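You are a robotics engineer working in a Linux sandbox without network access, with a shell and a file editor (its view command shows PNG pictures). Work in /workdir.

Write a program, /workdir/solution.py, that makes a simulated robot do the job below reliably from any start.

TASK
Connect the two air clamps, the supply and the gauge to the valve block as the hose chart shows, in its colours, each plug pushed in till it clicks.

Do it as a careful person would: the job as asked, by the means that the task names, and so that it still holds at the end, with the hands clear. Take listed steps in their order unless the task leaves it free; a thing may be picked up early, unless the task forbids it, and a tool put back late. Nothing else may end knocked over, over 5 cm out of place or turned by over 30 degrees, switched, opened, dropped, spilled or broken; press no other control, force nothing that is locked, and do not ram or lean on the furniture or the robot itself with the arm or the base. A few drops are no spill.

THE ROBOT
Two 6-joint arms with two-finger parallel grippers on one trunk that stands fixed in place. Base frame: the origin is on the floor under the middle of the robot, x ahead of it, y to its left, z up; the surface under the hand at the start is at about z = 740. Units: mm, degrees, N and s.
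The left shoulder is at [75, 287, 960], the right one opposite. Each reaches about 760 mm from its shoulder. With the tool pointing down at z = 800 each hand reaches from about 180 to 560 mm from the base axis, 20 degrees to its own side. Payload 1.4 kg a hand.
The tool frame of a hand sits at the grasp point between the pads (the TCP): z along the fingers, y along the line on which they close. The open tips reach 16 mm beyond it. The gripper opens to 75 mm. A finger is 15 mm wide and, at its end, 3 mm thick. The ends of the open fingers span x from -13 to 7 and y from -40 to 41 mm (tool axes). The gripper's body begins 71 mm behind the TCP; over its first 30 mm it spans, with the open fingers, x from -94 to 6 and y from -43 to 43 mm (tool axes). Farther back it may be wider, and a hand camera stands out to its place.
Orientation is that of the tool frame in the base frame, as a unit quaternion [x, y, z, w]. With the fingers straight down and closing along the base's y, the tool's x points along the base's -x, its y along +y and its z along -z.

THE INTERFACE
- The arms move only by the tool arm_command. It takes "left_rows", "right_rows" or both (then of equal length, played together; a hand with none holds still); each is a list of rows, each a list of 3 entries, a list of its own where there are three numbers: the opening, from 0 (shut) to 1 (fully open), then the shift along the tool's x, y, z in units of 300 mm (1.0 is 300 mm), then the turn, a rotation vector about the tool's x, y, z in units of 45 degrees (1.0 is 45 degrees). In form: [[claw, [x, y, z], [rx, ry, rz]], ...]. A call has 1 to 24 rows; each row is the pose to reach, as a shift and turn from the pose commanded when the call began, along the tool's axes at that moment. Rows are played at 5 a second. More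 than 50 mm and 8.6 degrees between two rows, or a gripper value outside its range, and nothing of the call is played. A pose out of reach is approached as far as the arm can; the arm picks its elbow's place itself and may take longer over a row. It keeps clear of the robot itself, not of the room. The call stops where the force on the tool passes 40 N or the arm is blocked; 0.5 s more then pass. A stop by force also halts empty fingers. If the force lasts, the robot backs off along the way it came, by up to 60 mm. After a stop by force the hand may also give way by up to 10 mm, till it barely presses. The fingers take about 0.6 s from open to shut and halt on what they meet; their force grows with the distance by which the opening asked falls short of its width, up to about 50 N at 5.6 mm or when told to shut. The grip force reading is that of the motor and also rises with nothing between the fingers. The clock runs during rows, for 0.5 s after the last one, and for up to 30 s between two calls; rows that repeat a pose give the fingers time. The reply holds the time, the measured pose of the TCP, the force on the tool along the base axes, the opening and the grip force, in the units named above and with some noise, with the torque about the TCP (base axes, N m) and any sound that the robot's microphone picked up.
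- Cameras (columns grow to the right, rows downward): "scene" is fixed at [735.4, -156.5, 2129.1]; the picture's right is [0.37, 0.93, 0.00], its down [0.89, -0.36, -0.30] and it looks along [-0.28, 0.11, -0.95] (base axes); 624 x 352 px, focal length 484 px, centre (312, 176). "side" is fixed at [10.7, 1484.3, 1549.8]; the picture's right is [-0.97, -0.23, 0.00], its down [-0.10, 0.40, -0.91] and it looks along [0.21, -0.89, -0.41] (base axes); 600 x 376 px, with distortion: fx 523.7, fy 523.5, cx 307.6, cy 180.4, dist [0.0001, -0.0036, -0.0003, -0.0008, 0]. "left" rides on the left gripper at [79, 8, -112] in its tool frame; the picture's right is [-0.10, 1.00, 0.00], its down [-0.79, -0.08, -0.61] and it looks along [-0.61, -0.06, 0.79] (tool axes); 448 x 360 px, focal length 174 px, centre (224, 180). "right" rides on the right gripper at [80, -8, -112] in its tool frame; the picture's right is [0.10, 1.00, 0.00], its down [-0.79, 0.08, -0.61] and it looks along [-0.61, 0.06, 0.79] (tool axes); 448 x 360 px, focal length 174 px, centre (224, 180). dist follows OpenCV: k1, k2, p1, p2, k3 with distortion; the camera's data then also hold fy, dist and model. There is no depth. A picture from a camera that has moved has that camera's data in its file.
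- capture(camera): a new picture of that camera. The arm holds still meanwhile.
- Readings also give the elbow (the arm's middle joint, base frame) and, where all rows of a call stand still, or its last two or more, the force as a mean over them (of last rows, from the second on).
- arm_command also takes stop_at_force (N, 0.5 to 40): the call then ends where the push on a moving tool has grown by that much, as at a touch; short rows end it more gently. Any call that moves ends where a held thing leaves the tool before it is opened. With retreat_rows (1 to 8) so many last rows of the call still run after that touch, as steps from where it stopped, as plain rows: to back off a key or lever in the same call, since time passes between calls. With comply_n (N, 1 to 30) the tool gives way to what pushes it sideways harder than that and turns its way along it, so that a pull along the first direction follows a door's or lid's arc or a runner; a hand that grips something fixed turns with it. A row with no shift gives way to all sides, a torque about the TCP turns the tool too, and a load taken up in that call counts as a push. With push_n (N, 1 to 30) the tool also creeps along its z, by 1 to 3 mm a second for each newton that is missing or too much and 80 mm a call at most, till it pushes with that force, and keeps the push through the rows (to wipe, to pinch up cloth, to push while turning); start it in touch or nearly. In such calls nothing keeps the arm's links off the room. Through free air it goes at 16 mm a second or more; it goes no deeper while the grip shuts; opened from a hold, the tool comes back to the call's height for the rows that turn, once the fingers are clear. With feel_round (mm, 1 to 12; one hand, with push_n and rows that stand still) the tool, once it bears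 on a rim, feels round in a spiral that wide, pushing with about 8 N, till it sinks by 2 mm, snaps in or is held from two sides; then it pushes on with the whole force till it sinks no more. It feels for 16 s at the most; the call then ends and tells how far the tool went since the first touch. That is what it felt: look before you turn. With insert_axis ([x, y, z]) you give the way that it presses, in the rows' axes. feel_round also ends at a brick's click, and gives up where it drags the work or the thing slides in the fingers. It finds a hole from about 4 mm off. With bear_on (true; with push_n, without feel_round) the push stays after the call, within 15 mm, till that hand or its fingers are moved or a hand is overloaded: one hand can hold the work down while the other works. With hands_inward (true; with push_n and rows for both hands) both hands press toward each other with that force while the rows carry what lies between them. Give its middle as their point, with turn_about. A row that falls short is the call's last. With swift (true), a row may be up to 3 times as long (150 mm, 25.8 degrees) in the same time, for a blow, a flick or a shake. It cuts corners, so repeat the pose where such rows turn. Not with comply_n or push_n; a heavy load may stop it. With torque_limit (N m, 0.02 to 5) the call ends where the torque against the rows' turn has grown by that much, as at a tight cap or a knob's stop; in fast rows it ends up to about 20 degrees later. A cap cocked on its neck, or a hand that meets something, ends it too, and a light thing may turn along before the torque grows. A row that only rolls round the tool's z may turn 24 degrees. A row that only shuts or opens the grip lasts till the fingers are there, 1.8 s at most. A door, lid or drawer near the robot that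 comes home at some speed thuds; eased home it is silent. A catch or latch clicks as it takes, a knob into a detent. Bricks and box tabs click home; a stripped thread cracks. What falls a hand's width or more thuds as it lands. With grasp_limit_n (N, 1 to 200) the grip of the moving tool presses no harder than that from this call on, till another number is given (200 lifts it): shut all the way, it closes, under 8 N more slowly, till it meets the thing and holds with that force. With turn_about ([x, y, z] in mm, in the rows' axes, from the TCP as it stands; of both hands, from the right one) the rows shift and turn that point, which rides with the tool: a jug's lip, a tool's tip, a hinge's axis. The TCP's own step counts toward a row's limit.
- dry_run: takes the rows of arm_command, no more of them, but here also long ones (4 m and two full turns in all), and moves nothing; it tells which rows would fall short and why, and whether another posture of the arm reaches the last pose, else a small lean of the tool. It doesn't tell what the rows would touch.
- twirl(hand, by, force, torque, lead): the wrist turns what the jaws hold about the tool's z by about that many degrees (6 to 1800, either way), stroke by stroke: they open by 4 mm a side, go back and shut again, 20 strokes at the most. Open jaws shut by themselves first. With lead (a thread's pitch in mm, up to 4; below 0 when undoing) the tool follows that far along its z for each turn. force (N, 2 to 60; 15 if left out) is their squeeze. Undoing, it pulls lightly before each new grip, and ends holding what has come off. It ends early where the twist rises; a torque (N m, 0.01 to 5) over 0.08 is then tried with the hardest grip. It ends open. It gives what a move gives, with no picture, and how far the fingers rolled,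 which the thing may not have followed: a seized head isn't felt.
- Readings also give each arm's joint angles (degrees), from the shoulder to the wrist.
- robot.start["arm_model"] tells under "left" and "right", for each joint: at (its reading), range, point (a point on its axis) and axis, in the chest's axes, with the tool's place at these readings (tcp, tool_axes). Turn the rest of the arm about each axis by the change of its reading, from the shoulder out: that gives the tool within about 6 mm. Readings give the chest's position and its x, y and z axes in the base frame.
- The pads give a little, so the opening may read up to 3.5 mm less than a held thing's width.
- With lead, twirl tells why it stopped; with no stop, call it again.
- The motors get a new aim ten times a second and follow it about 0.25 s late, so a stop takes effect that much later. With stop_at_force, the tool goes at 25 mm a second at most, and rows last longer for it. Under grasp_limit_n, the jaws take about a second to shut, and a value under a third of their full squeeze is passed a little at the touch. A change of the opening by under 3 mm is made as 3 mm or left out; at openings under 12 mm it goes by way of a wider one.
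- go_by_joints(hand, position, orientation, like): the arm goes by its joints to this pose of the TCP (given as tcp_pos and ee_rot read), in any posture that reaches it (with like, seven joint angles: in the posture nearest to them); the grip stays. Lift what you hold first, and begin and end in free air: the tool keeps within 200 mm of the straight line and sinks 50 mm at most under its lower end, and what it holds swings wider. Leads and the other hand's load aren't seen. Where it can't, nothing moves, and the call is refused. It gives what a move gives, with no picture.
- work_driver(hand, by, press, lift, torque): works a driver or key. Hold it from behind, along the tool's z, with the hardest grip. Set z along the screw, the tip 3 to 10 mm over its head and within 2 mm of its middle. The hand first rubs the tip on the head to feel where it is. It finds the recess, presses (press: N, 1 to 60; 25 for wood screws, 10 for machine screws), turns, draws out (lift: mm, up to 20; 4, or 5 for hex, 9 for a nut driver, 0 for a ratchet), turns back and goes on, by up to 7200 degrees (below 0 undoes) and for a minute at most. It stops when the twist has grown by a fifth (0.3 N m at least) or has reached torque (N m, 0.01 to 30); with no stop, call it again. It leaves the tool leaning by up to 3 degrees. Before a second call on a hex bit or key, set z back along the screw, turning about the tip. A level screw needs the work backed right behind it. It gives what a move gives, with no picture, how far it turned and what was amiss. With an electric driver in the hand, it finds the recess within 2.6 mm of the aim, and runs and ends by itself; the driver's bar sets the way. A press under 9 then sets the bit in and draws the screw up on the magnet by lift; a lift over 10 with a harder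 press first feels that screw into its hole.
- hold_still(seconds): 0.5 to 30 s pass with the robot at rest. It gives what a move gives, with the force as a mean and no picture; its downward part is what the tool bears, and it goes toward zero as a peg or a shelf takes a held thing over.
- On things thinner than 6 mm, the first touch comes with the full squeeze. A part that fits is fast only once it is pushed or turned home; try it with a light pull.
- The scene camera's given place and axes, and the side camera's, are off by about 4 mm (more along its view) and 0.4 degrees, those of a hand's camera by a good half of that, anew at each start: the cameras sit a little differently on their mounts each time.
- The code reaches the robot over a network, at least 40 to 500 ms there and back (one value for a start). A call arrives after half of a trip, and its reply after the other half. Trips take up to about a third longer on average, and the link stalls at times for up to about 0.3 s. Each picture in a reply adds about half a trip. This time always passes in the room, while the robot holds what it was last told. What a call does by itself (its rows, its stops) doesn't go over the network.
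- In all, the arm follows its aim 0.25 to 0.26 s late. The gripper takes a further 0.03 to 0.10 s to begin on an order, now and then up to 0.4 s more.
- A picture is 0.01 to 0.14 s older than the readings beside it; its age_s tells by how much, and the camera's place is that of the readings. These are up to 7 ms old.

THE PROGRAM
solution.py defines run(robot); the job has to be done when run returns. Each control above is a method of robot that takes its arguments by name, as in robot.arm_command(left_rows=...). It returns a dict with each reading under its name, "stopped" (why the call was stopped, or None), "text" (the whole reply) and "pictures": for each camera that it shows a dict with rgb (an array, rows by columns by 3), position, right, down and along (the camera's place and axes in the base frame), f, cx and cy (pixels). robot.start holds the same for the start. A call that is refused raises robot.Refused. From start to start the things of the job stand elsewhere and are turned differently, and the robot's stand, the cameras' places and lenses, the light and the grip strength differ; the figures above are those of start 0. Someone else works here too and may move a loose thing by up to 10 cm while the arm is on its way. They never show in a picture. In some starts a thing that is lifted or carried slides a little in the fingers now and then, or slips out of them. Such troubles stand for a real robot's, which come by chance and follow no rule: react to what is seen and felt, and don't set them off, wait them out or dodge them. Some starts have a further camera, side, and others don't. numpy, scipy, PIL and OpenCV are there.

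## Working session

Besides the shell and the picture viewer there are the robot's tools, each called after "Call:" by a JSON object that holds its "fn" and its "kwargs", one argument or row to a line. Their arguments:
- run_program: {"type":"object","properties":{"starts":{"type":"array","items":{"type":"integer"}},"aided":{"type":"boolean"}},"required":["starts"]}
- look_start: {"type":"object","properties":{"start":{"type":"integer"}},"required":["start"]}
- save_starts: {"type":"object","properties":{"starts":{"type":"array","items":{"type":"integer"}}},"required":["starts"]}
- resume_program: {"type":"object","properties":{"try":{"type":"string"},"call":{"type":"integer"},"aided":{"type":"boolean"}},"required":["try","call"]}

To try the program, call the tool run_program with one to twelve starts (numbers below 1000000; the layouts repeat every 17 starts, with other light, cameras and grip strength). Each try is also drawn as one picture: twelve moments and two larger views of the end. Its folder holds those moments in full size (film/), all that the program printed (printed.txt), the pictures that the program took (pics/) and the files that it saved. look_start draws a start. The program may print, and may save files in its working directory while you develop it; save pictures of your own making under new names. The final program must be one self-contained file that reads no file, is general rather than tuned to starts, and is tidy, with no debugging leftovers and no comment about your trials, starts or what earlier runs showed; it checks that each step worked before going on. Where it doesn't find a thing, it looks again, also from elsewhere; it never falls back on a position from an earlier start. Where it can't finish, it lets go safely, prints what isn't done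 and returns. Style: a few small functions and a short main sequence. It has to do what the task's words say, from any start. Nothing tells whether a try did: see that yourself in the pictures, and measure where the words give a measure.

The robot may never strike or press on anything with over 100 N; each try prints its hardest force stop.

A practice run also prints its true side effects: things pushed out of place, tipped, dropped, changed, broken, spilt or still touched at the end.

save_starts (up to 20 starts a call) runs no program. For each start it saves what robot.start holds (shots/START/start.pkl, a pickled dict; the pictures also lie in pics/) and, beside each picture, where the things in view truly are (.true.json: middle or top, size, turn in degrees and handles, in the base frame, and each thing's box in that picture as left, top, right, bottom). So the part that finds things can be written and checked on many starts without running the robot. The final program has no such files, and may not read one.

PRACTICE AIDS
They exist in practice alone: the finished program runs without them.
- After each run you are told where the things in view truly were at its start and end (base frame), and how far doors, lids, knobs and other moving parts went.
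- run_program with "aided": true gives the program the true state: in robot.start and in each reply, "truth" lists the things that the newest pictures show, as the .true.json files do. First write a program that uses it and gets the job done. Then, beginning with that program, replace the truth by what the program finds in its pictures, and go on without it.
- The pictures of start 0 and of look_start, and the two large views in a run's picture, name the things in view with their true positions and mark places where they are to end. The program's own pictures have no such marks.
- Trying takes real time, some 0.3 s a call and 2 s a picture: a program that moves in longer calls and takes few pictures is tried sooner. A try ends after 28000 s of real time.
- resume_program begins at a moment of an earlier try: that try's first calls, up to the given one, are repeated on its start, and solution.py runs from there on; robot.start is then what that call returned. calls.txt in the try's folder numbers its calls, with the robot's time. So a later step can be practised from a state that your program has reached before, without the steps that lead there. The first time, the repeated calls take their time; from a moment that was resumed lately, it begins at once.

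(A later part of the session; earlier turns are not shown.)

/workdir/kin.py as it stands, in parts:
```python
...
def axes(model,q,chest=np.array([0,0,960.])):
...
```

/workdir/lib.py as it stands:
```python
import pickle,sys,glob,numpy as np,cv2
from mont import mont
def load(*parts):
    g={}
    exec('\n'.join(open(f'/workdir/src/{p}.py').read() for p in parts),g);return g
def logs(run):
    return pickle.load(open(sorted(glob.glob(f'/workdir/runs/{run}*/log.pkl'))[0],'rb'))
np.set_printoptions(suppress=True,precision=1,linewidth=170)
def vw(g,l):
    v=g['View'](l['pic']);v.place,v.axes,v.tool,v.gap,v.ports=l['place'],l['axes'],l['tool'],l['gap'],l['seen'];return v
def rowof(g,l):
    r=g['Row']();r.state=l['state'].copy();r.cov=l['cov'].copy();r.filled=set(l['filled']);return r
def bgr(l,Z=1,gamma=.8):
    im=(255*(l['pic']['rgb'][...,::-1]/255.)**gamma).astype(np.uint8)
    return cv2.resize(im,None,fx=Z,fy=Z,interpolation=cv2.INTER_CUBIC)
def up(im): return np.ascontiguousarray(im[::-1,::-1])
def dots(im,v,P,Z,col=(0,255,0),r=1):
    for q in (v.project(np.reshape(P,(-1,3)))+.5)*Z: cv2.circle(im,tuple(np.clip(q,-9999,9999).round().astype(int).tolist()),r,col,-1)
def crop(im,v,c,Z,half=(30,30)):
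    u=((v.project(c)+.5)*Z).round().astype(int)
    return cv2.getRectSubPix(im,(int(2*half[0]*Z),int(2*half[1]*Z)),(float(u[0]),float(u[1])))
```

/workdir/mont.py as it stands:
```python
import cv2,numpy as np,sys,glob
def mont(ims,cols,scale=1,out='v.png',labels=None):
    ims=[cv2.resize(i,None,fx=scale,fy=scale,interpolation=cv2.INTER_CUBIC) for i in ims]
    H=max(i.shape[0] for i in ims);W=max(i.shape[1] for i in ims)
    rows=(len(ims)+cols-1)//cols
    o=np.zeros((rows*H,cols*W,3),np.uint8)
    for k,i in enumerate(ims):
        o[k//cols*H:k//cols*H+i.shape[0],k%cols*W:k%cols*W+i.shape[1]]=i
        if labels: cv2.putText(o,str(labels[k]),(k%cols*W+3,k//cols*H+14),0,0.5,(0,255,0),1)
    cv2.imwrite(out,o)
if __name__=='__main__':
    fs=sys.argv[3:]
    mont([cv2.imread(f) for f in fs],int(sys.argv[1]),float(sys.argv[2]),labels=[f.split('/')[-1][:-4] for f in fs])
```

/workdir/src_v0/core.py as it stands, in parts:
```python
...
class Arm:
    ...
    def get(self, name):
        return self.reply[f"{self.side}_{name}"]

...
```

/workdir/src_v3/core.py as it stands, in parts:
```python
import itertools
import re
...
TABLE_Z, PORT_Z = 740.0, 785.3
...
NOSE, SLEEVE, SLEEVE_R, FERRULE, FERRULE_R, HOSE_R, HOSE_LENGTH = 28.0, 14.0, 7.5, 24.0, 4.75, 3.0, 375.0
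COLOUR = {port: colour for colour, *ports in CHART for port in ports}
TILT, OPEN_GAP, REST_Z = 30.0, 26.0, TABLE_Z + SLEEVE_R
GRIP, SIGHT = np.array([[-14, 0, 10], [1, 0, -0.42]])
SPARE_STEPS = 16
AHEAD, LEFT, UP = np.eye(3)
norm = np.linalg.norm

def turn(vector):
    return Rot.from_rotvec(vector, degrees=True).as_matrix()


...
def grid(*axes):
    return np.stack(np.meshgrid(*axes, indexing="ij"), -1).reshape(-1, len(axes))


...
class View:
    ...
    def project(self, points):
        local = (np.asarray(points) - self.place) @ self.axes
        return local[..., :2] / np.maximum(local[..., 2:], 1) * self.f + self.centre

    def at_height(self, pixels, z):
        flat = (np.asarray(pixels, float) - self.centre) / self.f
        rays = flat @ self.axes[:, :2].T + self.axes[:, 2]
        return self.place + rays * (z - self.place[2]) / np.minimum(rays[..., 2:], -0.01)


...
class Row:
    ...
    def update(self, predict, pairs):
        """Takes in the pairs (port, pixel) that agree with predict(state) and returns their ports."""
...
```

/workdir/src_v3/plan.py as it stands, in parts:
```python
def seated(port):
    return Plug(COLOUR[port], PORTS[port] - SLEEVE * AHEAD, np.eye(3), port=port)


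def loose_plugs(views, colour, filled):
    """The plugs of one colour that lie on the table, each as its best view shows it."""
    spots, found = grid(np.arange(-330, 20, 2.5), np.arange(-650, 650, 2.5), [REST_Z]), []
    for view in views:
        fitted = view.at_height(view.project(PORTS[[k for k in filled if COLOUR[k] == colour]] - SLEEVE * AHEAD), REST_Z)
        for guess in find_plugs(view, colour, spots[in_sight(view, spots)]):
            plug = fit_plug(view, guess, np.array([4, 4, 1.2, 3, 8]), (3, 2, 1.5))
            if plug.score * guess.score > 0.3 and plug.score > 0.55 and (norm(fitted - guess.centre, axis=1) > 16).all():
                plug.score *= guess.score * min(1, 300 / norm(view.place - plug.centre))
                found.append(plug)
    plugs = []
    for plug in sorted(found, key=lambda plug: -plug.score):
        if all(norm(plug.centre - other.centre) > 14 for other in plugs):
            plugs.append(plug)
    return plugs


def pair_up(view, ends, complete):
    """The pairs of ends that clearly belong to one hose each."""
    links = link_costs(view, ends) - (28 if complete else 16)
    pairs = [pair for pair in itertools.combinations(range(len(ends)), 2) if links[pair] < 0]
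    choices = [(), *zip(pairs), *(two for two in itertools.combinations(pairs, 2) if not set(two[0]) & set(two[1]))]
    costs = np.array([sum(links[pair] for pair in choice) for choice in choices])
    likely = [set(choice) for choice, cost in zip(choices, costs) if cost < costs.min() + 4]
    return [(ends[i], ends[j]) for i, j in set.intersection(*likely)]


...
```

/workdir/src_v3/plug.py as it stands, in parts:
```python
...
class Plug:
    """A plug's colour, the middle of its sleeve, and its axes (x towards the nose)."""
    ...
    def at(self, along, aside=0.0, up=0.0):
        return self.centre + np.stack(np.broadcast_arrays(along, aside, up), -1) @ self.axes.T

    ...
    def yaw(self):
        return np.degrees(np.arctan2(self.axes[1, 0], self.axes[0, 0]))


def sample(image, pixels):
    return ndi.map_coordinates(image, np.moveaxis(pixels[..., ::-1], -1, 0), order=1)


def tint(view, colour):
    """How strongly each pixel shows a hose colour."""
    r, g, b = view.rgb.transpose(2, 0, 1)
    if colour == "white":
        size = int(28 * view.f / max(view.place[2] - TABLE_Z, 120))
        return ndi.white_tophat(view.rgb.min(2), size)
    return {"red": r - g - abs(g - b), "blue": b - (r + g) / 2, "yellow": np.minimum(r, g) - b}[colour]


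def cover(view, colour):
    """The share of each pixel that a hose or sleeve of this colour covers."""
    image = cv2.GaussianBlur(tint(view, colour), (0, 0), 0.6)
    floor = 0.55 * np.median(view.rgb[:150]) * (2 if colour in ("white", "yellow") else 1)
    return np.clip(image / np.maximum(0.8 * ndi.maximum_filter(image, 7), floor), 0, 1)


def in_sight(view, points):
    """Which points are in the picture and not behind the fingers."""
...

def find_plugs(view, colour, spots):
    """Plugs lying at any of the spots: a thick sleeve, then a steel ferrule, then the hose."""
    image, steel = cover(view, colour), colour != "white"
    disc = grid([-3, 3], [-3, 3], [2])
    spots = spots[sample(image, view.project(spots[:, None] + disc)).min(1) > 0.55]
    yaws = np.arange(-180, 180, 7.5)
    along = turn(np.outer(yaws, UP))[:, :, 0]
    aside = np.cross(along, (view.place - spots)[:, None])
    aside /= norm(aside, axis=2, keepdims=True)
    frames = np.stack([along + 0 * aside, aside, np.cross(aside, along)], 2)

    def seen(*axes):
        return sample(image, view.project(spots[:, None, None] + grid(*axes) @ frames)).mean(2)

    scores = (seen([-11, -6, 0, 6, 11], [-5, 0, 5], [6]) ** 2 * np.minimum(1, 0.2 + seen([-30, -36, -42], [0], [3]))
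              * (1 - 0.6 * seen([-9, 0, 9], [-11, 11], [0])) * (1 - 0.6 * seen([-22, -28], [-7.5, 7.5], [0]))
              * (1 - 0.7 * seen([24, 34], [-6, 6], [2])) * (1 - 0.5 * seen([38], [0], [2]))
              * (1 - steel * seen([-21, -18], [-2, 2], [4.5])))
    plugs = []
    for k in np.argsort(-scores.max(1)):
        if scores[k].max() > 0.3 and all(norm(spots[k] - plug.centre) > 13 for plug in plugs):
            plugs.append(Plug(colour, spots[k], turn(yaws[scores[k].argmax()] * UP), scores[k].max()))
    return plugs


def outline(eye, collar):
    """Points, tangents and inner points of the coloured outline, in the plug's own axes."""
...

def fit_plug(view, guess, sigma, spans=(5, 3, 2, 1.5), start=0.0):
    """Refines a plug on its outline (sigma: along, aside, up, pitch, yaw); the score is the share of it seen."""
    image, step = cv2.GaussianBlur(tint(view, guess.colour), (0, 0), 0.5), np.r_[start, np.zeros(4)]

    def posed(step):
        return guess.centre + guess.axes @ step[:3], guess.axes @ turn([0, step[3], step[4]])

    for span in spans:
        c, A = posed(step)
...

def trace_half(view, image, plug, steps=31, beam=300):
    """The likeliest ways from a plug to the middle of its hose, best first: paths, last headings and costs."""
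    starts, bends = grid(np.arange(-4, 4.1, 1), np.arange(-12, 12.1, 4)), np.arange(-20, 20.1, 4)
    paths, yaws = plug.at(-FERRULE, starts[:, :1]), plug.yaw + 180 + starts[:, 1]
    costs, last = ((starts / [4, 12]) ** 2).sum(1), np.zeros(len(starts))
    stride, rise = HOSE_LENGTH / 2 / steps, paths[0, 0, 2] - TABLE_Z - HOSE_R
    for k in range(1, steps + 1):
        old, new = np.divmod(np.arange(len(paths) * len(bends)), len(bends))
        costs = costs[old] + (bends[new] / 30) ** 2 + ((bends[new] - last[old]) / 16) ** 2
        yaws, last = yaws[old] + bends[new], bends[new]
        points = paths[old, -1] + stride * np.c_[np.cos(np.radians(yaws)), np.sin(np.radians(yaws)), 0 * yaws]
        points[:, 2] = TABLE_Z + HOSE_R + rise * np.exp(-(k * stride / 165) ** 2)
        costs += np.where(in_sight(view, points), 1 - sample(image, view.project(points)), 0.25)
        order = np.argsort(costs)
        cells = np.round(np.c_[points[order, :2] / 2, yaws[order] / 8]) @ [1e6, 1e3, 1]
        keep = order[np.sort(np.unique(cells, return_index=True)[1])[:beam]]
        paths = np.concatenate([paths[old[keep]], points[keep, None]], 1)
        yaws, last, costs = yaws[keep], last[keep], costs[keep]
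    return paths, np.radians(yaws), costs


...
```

View /workdir/v.png

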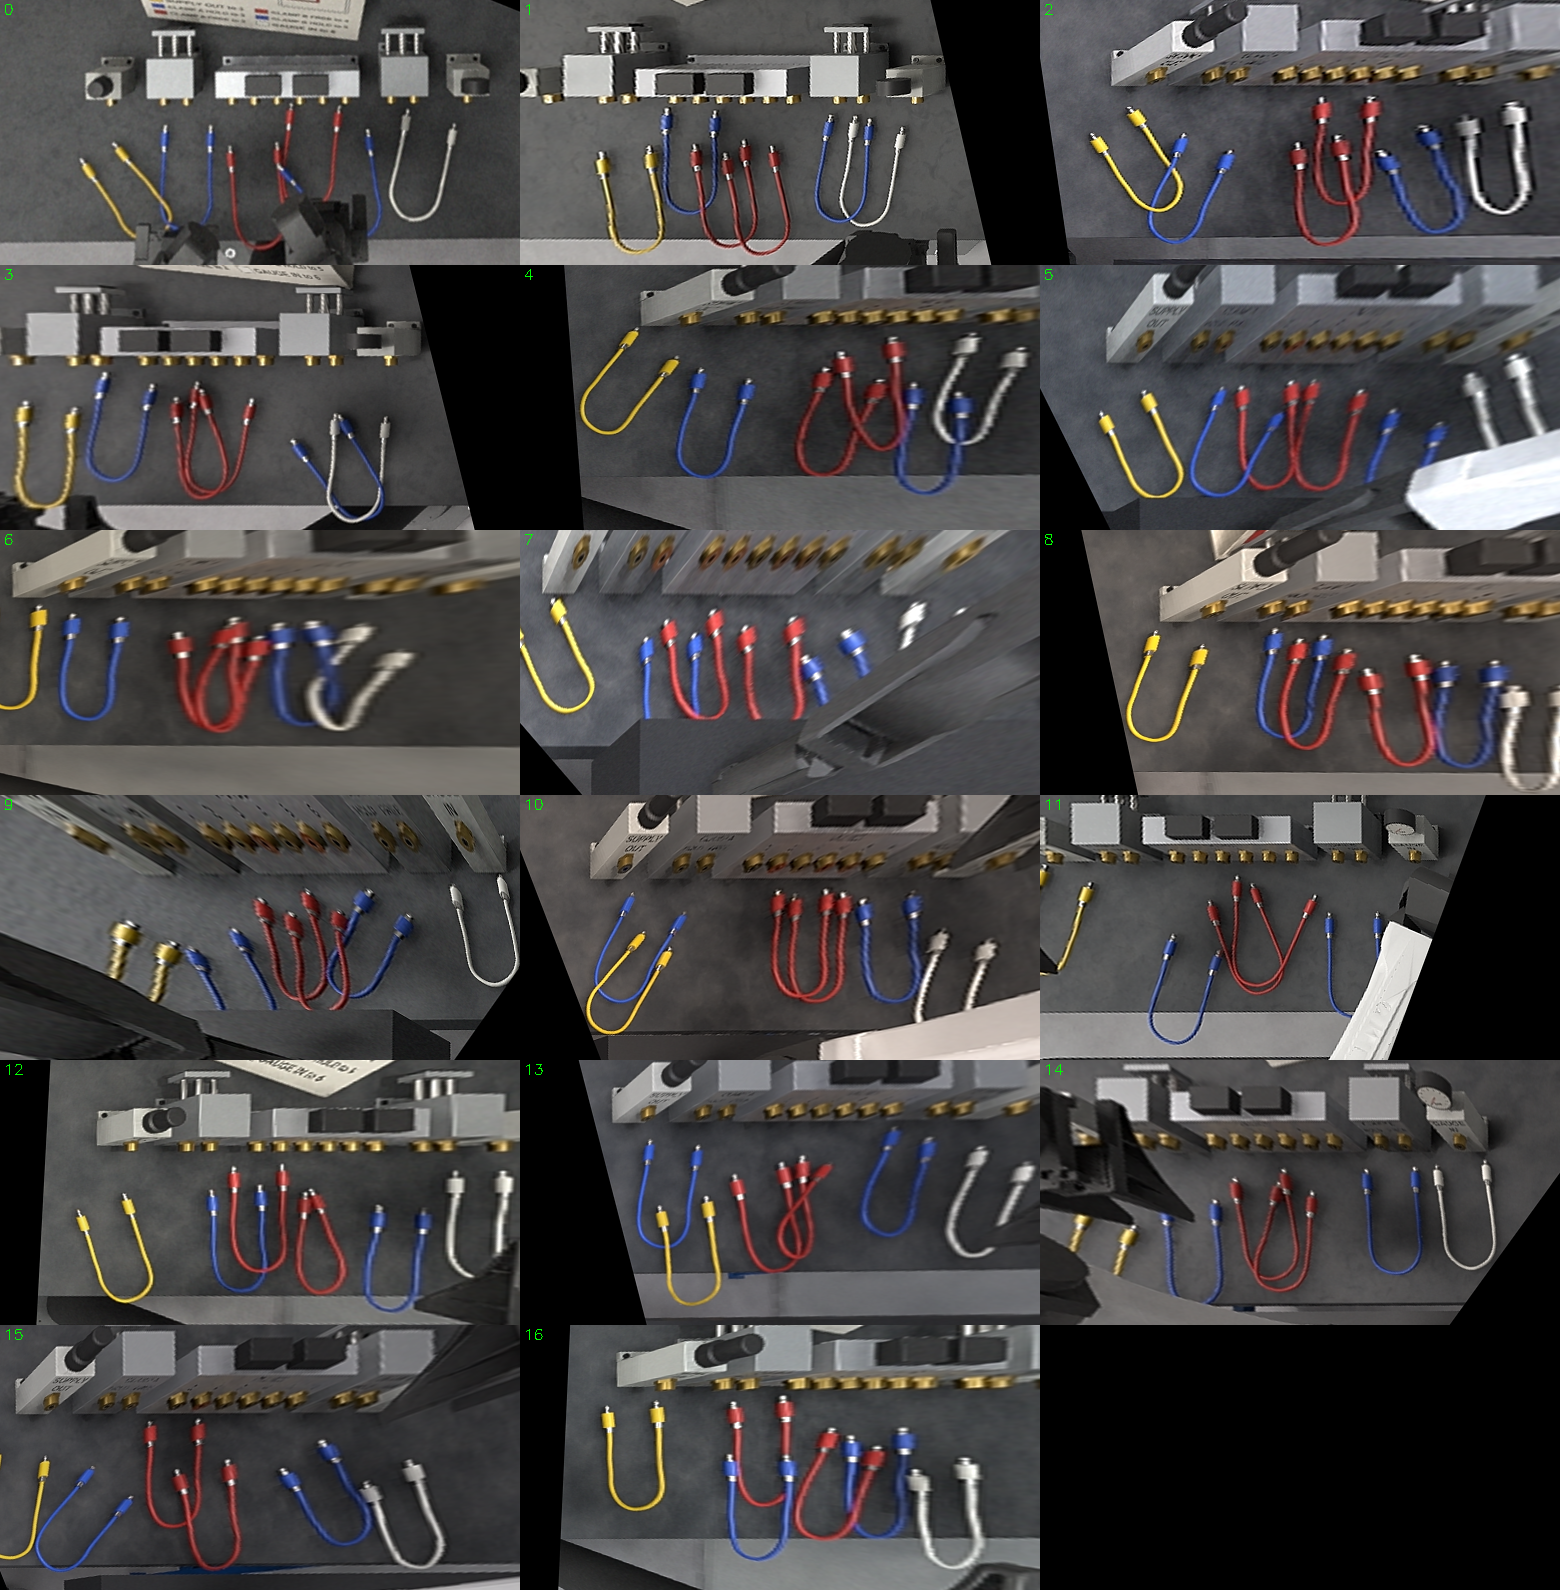

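```bash
cd /workdir; python3 - <<'E'
import re
s=open('src/plug.py').read()
s=s.replace('''        return np.degrees(np.arctan2(self.axes[1, 0], self.axes[0, 0]))
''','''        return np.degrees(np.arctan2(self.axes[1, 0], self.axes[0, 0]))

    @property
    def dip(self):
        return -np.degrees(np.arcsin(self.axes[2, 0]))

    @property
    def lowest(self):
        """How high its lowest point is over the table."""
        return self.at([NOSE - 1, SLEEVE, -SLEEVE], 0, [-4, -SLEEVE_R, -SLEEVE_R])[:, 2].min() - TABLE_Z
''')
a=s.index('def fit_plug');b=s.index('def trace_half')
s=s[:a]+'''def find_edges(view, plug, slip, span):
    """The plug's outline points and, up to span pixels from where they show, the edges, their normals and weights."""
    points, tangents, inner = outline((view.place - plug.centre) @ plug.axes, plug.colour != "white")
    pixels, ahead, inside = (view.project(plug.at(*q.T)) + slip for q in (points, points + tangents, inner))
    normals = (ahead - pixels)[:, ::-1] * [1, -1]
    normals *= (np.sign(((inside - pixels) * normals).sum(1)) / (norm(normals, axis=1) + 1e-9))[:, None]
    image, offsets = tint(view, plug.colour), np.arange(-span, span + 0.05, 0.1)
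    line = pixels[:, None] + offsets[:, None] * normals[:, None]
    rise = sample(image, line + 0.7 * normals[:, None]) - sample(image, line - 0.7 * normals[:, None])
    best, strength = (rise * np.exp(-0.4 * (offsets / span) ** 2)).argmax(1), rise.max(1)
    weight = np.clip(strength / (0.5 * max(np.percentile(strength, 70), 0.1 * np.ptp(image)) + 5), 0, 1)
    return points, line[np.arange(len(line)), best], normals, weight


def fit_plug(views, guess, sigma, spans=(5, 3, 2, 1.5), start=0.0, lying=False):
    """Refines a plug on its outline (sigma: along, aside, up, dip, yaw); the score is the share of it seen.

    Views after the first may be off by a few pixels. A lying plug is taken to touch the table, within sigma.
    """
    state = np.r_[start, np.zeros(2 + 2 * len(views))]

    def posed(state):
        plug = Plug(guess.colour, guess.at(*state[:3]), guess.axes @ turn([0, *state[3:5]]))
        return plug, np.r_[0, 0, state[5:]].reshape(-1, 2)

    def misses(plug, slips):
        return [((view.project(plug.centre + points @ plug.axes.T) + slip - edges) * normals).sum(1)
                for view, slip, (points, edges, normals, _) in zip(views, slips, found)]

    def residual(state):
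        plug, slips = posed(state)
        miss, prior = np.concatenate(misses(plug, slips)) / (0.25 * span), state[:5] / sigma
        if lying:
            prior[2] = plug.lowest / sigma[2]
        return np.r_[prior, state[5:] / SLIP, weights * np.sign(miss) * np.sqrt(np.log1p(miss ** 2))]

    for span in spans:
        plug, slips = posed(state)
        found = [find_edges(view, plug, slip, span) for view, slip in zip(views, slips)]
        weights = np.concatenate([weight for *_, weight in found])
        state = least_squares(residual, state, method="lm", xtol=1e-3, ftol=1e-3).x
    plug, slips = posed(state)
    plug.shares = [np.mean((abs(miss) < 0.7) & (weight > 0.5)) for miss, (*_, weight) in zip(misses(plug, slips), found)]
    plug.slips = slips
    plug.score = np.mean(plug.shares)
    return plug


'''+s[b:]
s=s.replace('''def tint(view, colour):
    """How strongly each pixel shows a hose colour."""
    r, g, b = view.rgb.transpose(2, 0, 1)
''','''@functools.lru_cache(16)
def tint(view, colour):
    """How strongly each pixel shows a hose colour."""
    rgb = cv2.GaussianBlur(view.rgb, (0, 0), 0.5)
    r, g, b = rgb.transpose(2, 0, 1)
''').replace('ndi.white_tophat(view.rgb.min(2), size)','ndi.white_tophat(rgb.min(2), size)').replace('''    image = cv2.GaussianBlur(tint(view, colour), (0, 0), 0.6)
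    floor''','''    image = tint(view, colour)
    floor''').replace('def cover(view','@functools.lru_cache(16)\ndef cover(view')
open('src/plug.py','w').write(s)
s=open('src/core.py').read()
s=s.replace('import itertools','import functools\nimport itertools').replace('SPARE_STEPS = 16\n','SPARE_STEPS = 16\nSLIP = 1.2\n')
open('src/core.py','w').write(s)
s=open('src/plan.py').read()
a=s.index('def loose_plugs');b=s.index('def pair_up')
s=s[:a]+'''def in_space(views, guess):
    """The plug that the first view shows there, lying flat or with its hose propped up, as fits all views best."""
    ray, fits = (guess.centre - views[0].place) / (views[0].place[2] - REST_Z), []
    for rise in (0, 9):
        axis = guess.axes[:, 0] + ray * rise / 18
        yaw, dip = np.degrees([np.arctan2(axis[1], axis[0]), -np.arcsin(axis[2] / norm(axis))])
        plug = Plug(guess.colour, guess.centre - rise * ray, turn(yaw * UP) @ turn(dip * LEFT))
        others = [view for view in views[1:] if in_sight(view, plug.at([-25, 0, 14], 0, 4)).all()]
        fits.append(fit_plug(views[:1] + others, plug, np.array([4, 4, 1.5, 8, 8]), (4, 3, 2, 1.5), lying=True))
    return max(fits, key=lambda plug: plug.score - abs(plug.dip) / 400)


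def loose_plugs(views, colour, filled):
    """The plugs of one colour that lie on the table, the surest first."""
    spots = grid(np.arange(-330, 30, 2.5), np.arange(-650, 650, 2.5), [REST_Z])
    guesses = [(view, guess) for view in views for guess in find_plugs(view, colour, spots[in_sight(view, spots)])]
    fitted, plugs = [seated(port) for port in filled if COLOUR[port] == colour], []
    for view, guess in sorted(guesses, key=lambda pair: -pair[1].score / norm(pair[0].place - pair[1].centre)):
        if all(norm(view.at_height(view.project(other.centre), REST_Z) - guess.centre) > 14 for other in fitted + plugs):
            plug = in_space([view] + [other for other in views if other is not view], guess)
            if plug.score > 0.5 and all(norm(plug.centre - other.centre) > 13 for other in plugs):
                plug.score *= guess.score ** 0.5
                plugs.append(plug)
    return sorted(plugs, key=lambda plug: -plug.score)


'''+s[b:]
open('src/plan.py','w').write(s)
E
cat > t9.py <<'E'
from lib import *
import time
g=load('core','plug','plan');globals().update({k:g[k] for k in g if not k.startswith('__')})
L=logs(sys.argv[1]);ks=list(map(int,sys.argv[2:]))
for k in ks:
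    V=[vw(g,l) for l in L[k:k+3]];st=L[k+2]['state'];fill=L[k+2]['filled'];sg=1 if L[k]['side']=='left' else -1
    T={tuple(t['centre']):t for l in L[k:k+3] for t in l['truth'] or [] if 'plug' in t['name']}.values()
    O=np.array(eval(__import__('os').environ.get('O','[486,-51,0]')))
    t0=time.time();print('--',k,sorted(fill));used=set()
    for c in('yellow','blue','red','white'):
        for p in loose_plugs(V,c,fill):
            if sg*p.centre[1]<-150: continue
            t=min((t for t in T if t['name'].startswith(c)),key=lambda t:norm(t['centre']-O-p.at(2)),default=None)
            d=p.at(2)-(t['centre']-O) if t else np.ones(3)*99
            if norm(d)<20: used.add(tuple(t['centre']))
            print(f'{c:6}{p.centre} y{p.yaw:4.0f} dip{p.dip:4.0f} s{p.score:.2f} {(10*np.array(p.shares)).astype(int)} slip{abs(p.slips).max():.1f}',f'err{d} yaw{(p.yaw-t["yaw"]-90+90)%180-90:4.0f} tilt {90-t["tilt"]}' if norm(d)<20 else 'FALSE')
    print('   missing',[(t['name'][:4],(t['centre']-O).tolist()) for t in T if t['centre'][2]<778 and sg*(t['centre']-O)[1]>-150 and all(norm(np.array(u)-t['centre'])>5 for u in used)],f'{time.time()-t0:.1f}s')
E
python3 t9.py 042 4 27 44 86 92 96 104
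```

```text
-- 4 []
yellow[-138.5  406.   745. ] y  33 dip   1 s0.90 [10  9] slip1.7 err[ 0.2  1.1 -2. ] yaw   0 tilt 0
yellow[-105.6  337.   748. ] y  41 dip   6 s0.89 [8 9 9] slip2.1 err[-0.1 -0.7 -0.3] yaw   0 tilt 4
blue  [-148.2    3.5  748.8] y  36 dip   6 s0.96 [ 9 10] slip1.4 err[ 0.4 -6.3 -6.4] yaw  -4 tilt -2
blue  [-76.9 161.8 745.6] y  -2 dip   1 s0.88 [9 9 9] slip2.3 err[ 1.1 -0.3 -1.5] yaw  -0 tilt 0
blue  [-76.4 251.4 746.9] y  -4 dip   1 s0.88 [10  9  9] slip1.8 err[ 0.6 -1.8 -0.1] yaw   0 tilt 0
red   [-41.  -93.4 748.6] y  -9 dip   3 s0.96 [10  9] slip0.6 err[ 0.  -0.7  1.5] yaw  -2 tilt 0
red   [-118.   120.4  745.8] y   4 dip   1 s0.92 [10  9 10] slip2.9 err[ 1.  -0.4 -1.2] yaw  -0 tilt 0
red   [-34.9   0.9 746.5] y  -8 dip   1 s0.88 [10  9  9] slip1.5 err[ 1.1 -1.4 -0.5] yaw  -1 tilt 0
red   [-110.9   24.9  745. ] y   5 dip   0 s0.71 [8 8] slip0.3 err[ 1.1 -2.9 -2. ] yaw   1 tilt 0
   missing [] 1.5s
-- 27 [1, 2, 4]
yellow[-134.8  407.7  746. ] y  51 dip   2 s0.93 [9 9] slip1.5 err[ 1.4  1.3 -2.1] yaw   1 tilt 0
yellow[-50.4 329.5 750.1] y  46 dip  18 s0.69 [ 8 10  9] slip2.1 err[ 1.9 -0.1 -1.5] yaw  -6 tilt 17
blue  [-147.5   -1.1  747.3] y  33 dip   7 s0.99 [10 10] slip0.7 err[ 0.1 -6.1 -6. ] yaw  -4 tilt 0
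blue  [-26.2 139.3 745.8] y  -2 dip   0 s0.85 [9 9 8] slip1.8 err[ 1.8 -2.8 -2.3] yaw  -1 tilt 0
red   [-41.  -93.6 748.6] y -10 dip   3 s0.94 [9 9] slip0.6 err[-0.  -0.9  1.5] yaw  -3 tilt 0
red   [-34.9  -2.4 746.2] y  -9 dip   1 s0.80 [10  9  7] slip0.8 err[ 1.1 -1.7 -1.8] yaw  -1 tilt 0
   missing [] 1.2s
-- 44 [0, 1, 2, 4, 5]
blue  [-178.5  -10.4  749.3] y  37 dip  10 s0.93 [10] slip0.0 err[ 2.1 -4.2 -3.1] yaw  -5 tilt 0
red   [-56.7 -88.8 745.4] y  -1 dip  -0 s0.95 [10  9] slip0.1 err[ 2.3 -3.9 -2.6] yaw   0 tilt 0
red   [-68.5  -8.  746.4] y  -7 dip   2 s0.93 [9 9] slip0.3 err[ 0.5 -2.3 -0.7] yaw  -0 tilt 0
   missing [('yell', [-26.0, 290.0, 754.0])] 0.9s
-- 86 [0, 1, 2, 4, 5, 6]
blue  [-110.   -59.1  746.3] y  21 dip  -1 s0.95 [10  9] slip0.7 err[ 0.8 -3.4 -1.6] yaw   4 tilt 3
red   [ -34.2 -114.4  745.6] y   4 dip   0 s0.91 [9 9] slip0.2 err[ 1.8 -3.3 -2.4] yaw  -1 tilt 0
   missing [('yell', [-26.0, 290.0, 754.0])] 0.8s
-- 92 [0, 1, 2, 4, 5, 6]
yellow[-25.5 287.7 754. ] y  39 dip  28 s0.91 [10 10 10] slip1.2 err[ 1.8 -1.2 -0.9] yaw  -8 tilt 28
blue  [-110.   -59.9  747.3] y  22 dip  -1 s0.93 [10] slip0.0 err[ 0.9 -4.2 -0.6] yaw   5 tilt 3
red   [ -33.6 -114.6  745.9] y   5 dip  -0 s0.86 [9 9] slip0.9 err[ 2.4 -3.5 -2.1] yaw  -0 tilt 0
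   missing [] 0.8s
-- 96 [0, 1, 2, 4, 5, 6]
yellow[-26.  288.  754.7] y  39 dip  28 s0.64 [ 7 10 10] slip1.8 err[ 1.3 -0.9 -0.3] yaw  -8 tilt 28
blue  [-109.8  -59.5  746.2] y  21 dip  -1 s0.95 [10  9] slip0.7 err[ 1.1 -3.8 -1.8] yaw   4 tilt 3
red   [ -34.4 -114.6  746.1] y   3 dip   2 s0.91 [9 9] slip0.2 err[ 1.6 -3.5 -2. ] yaw  -2 tilt 0
   missing [] 0.9s
-- 104 [0, 1, 2, 4, 5, 6]
blue  [-110.   -59.8  746.1] y  21 dip  -1 s0.96 [10 10] slip0.9 err[ 0.9 -4.1 -1.9] yaw   4 tilt 3
red   [ -36.3 -111.6  748.9] y   0 dip   4 s0.94 [10  9] slip0.1 err[-0.3 -0.6  0.8] yaw  -5 tilt 0
   missing [('yell', [-27.0, 291.0, 754.0])] 0.8s
```

```bash
cd /workdir; python3 - <<'E'
s=open('src/plug.py').read()
s=s.replace('''def find_plugs(view, colour, spots):
    """Plugs lying at any of the spots: a thick sleeve, then a steel ferrule, then the hose."""''','''def find_plugs(view, colour, spots, dip=0.0):
    """Plugs that dip so at any of the spots: a thick sleeve, then a steel ferrule, then the hose."""''')
s=s.replace('''    yaws = np.arange(-180, 180, 7.5)
    along = turn(np.outer(yaws, UP))[:, :, 0]
''','''    headings = turn(np.outer(np.arange(-180, 180, 7.5), UP)) @ turn(dip * LEFT)
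    along = headings[:, :, 0]
''').replace('turn(yaws[scores[k].argmax()] * UP), scores[k].max())','headings[scores[k].argmax()], scores[k].max())').replace('scores[k].max() > 0.3 and','scores[k].max() > 0.22 and')
open('src/plug.py','w').write(s)
s=open('src/plan.py').read()
a=s.index('def in_space');b=s.index('def pair_up')
s=s[:a]+'''def loose_plugs(views, colour, filled):
    """The plugs of one colour on the table, flat or with their hose propped up, the surest first."""
    guesses, fitted, plugs = [], [seated(port) for port in filled if COLOUR[port] == colour], []
    for view, dip in itertools.product(views, (0, 24)):
        spots = grid(np.arange(-330, 30, 2.5), np.arange(-650, 650, 2.5), [REST_Z + dip / 4])
        guesses += [(view, guess) for guess in find_plugs(view, colour, spots[in_sight(view, spots)], dip)]
    for view, guess in sorted(guesses, key=lambda pair: -pair[1].score / norm(pair[0].place - pair[1].centre)):
        known = [view.at_height(view.project(other.centre), guess.centre[2]) for other in fitted + plugs]
        if all(norm(place - guess.centre) > 14 for place in known):
            others = [other for other in views if other is not view and in_sight(other, guess.at([-25, 0, 14], 0, 4)).all()]
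            plug = fit_plug([view, *others], guess, np.array([4, 4, 1.5, 10, 8]), (4, 3, 2, 1.5), lying=True)
            if plug.score > 0.55 and all(norm(plug.centre - other.centre) > 13 for other in plugs):
                plug.score *= guess.score ** 0.5
                plugs.append(plug)
    return sorted(plugs, key=lambda plug: -plug.score)


'''+s[b:]
open('src/plan.py','w').write(s)
E
python3 t9.py 042 4 9 17 22 27 32 36 44 48 86 89 92 96 100 104 107 110 | grep -v "^red.*err\|^blue.*err"; ls runs/*/log.pkl | tr '\n' ' '
```

```text
-- 4 []
yellow[-138.5  405.9  745.1] y  33 dip   2 s0.90 [10  9] slip1.7 err[ 0.2  1.  -2. ] yaw   0 tilt 0
yellow[-105.6  337.   748. ] y  41 dip   6 s0.89 [8 9 9] slip2.1 err[-0.1 -0.7 -0.2] yaw   0 tilt 4
   missing [] 1.7s
-- 9 [2]
yellow[-137.4  405.9  745.2] y  33 dip   0 s0.91 [10  9] slip2.0 err[ 1.2  1.  -1.8] yaw   0 tilt 0
yellow[-104.7  336.8  748.5] y  41 dip   6 s0.88 [9 9 9] slip2.2 err[ 0.8 -0.9  0.2] yaw   0 tilt 4
   missing [] 1.5s
-- 17 [2]
yellow[-137.3  405.8  744.7] y  33 dip   1 s0.90 [9 9] slip2.1 err[ 1.4  0.8 -2.3] yaw  -0 tilt 0
yellow[-104.9  336.8  748.3] y  41 dip   7 s0.87 [9 9 9] slip2.1 err[ 0.6 -0.9  0.1] yaw   0 tilt 4
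   missing [] 1.5s
-- 22 [2, 4]
yellow[-104.7  337.4  748.5] y  41 dip   6 s0.90 [9 9 9] slip2.5 err[ 0.8 -0.3  0.3] yaw   0 tilt 4
yellow[-137.2  406.5  744.9] y  33 dip   1 s0.89 [10  9] slip1.7 err[ 1.5  1.6 -2.1] yaw  -0 tilt 0
   missing [] 1.4s
-- 27 [1, 2, 4]
yellow[-134.8  407.7  746. ] y  51 dip   2 s0.93 [9 9] slip1.5 err[ 1.4  1.3 -2.1] yaw   1 tilt 0
yellow[-50.7 329.4 750.5] y  46 dip  18 s0.76 [ 8 10  9] slip1.9 err[ 1.6 -0.2 -1.1] yaw  -6 tilt 17
   missing [] 1.5s
-- 32 [0, 1, 2, 4]
yellow[-33.2 330.  751.7] y  38 dip  19 s0.61 [ 9 10] slip1.0 err[-0.7  0.2  0.1] yaw  -5 tilt 17
   missing [] 1.4s
-- 36 [0, 1, 2, 4]
yellow[-33.  329.9 751.9] y  38 dip  19 s0.60 [ 9 10] slip0.4 err[-0.5  0.1  0.2] yaw  -5 tilt 17
   missing [] 1.4s
-- 44 [0, 1, 2, 4, 5]
yellow[-27.4 290.2 754.5] y  40 dip  29 s0.55 [10 10] slip0.5 err[-0.1  1.4 -0.4] yaw  -7 tilt 28
   missing [] 1.3s
-- 48 [0, 1, 2, 4, 5]
yellow[-26.5 288.  754.3] y  39 dip  28 s0.80 [ 8 10  9] slip1.9 err[ 0.8 -0.9 -0.6] yaw  -8 tilt 28
   missing [] 1.3s
-- 86 [0, 1, 2, 4, 5, 6]
yellow[-27.5 290.7 754.9] y  39 dip  28 s0.47 [ 9 10  5] slip1.9 err[-0.1  1.8 -0.1] yaw  -8 tilt 28
   missing [] 1.3s
-- 89 [0, 1, 2, 4, 5, 6]
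yellow[-27.8 290.6 755.4] y  40 dip  29 s0.43 [7 9] slip0.5 err[-0.4  1.7  0.5] yaw  -7 tilt 28
   missing [] 1.2s
-- 92 [0, 1, 2, 4, 5, 6]
yellow[-25.5 287.7 753.9] y  39 dip  28 s0.92 [10 10 10] slip1.3 err[ 1.9 -1.2 -1. ] yaw  -8 tilt 28
   missing [] 1.3s
-- 96 [0, 1, 2, 4, 5, 6]
yellow[-26.1 287.9 754.6] y  39 dip  28 s0.75 [ 7 10 10] slip1.9 err[ 1.3 -0.9 -0.3] yaw  -8 tilt 28
   missing [] 1.3s
-- 100 [0, 1, 2, 4, 5, 6]
yellow[-26.5 288.7 754. ] y  39 dip  28 s0.69 [ 6  9 10] slip2.0 err[ 1.9 -0.2 -1.9] yaw  -9 tilt 27
   missing [] 1.4s
-- 104 [0, 1, 2, 4, 5, 6]
yellow[-26.8 289.4 753.8] y  39 dip  27 s0.42 [ 5 10  9] slip2.0 err[ 1.5 -0.5 -1.1] yaw  -8 tilt 27
   missing [] 1.2s
-- 107 [0, 1, 2, 4, 5, 6]
   missing [('yell', [-27.0, 291.0, 754.0])] 1.1s
-- 110 [0, 1, 2, 4, 5, 6]
yellow[-26.4 288.6 753.9] y  39 dip  27 s0.89 [10 10 10] slip1.7 err[ 2.  -1.3 -1. ] yaw  -8 tilt 27
   missing [] 1.2s
runs/003_start0/log.pkl runs/004_start0/log.pkl runs/004_start13/log.pkl runs/004_start9/log.pkl runs/006_start0/log.pkl runs/007_start0/log.pkl runs/010_start0/log.pkl runs/011_start0/log.pkl runs/012_start0/log.pkl runs/013_start0/log.pkl runs/014_start0/log.pkl runs/016_start0/log.pkl runs/017_start0/log.pkl runs/018_start0/log.pkl runs/019_start0/log.pkl runs/020_start0/log.pkl runs/021_start0/log.pkl runs/022_start0/log.pkl runs/023_start0/log.pkl runs/024_start0/log.pkl runs/025_start0/log.pkl runs/025_start1/log.pkl runs/025_start3/log.pkl runs/025_start6/log.pkl runs/026_start1/log.pkl runs/027_start1/log.pkl runs/027_start2/log.pkl runs/027_start5/log.pkl runs/028_start1/log.pkl runs/029_start1/log.pkl runs/029_start2/log.pkl runs/030_start1/log.pkl runs/031_start1/log.pkl runs/032_start1/log.pkl runs/033_start1/log.pkl runs/034_start1/log.pkl runs/035_start1/log.pkl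 runs/036_start1/log.pkl runs/037_start1/log.pkl runs/038_start1/log.pkl runs/039_start1/log.pkl runs/040_start1/log.pkl runs/041_start1/log.pkl runs/042_start0/log.pkl runs/043_start0/log.pkl 
```

```bash
cd /workdir; python3 - <<'E'
from lib import *
g=load('core');L=logs('042')
def ray(k,u,v,y):
    w=vw(g,L[k]);p=w.at_height(np.array([447-u,359-v]),740.);t=(y-w.place[1])/(p[1]-w.place[1]);return w.place+t*(p-w.place)
print('knob',ray(94,101/1.4,172/1.4,346),'supply front top',ray(94,(1395-1254)/1.4,232/1.4,346))
print('clamp top',ray(93,(1100-627)/1.4,190/1.4,220),'solenoid',ray(94,(1800-1254)/1.4,168/1.4,-40))
print('gauge top',ray(17,(1608-1076)/1.2,113/1.2,-346))
E
```

```text
knob [ 43.9 346.  870.4] supply front top [ 37.  346.  808.7]
clamp top [ 24.5 220.  828.7] solenoid [ 37.3 -40.  848.6]
gauge top [  52.4 -346.   873. ]
```

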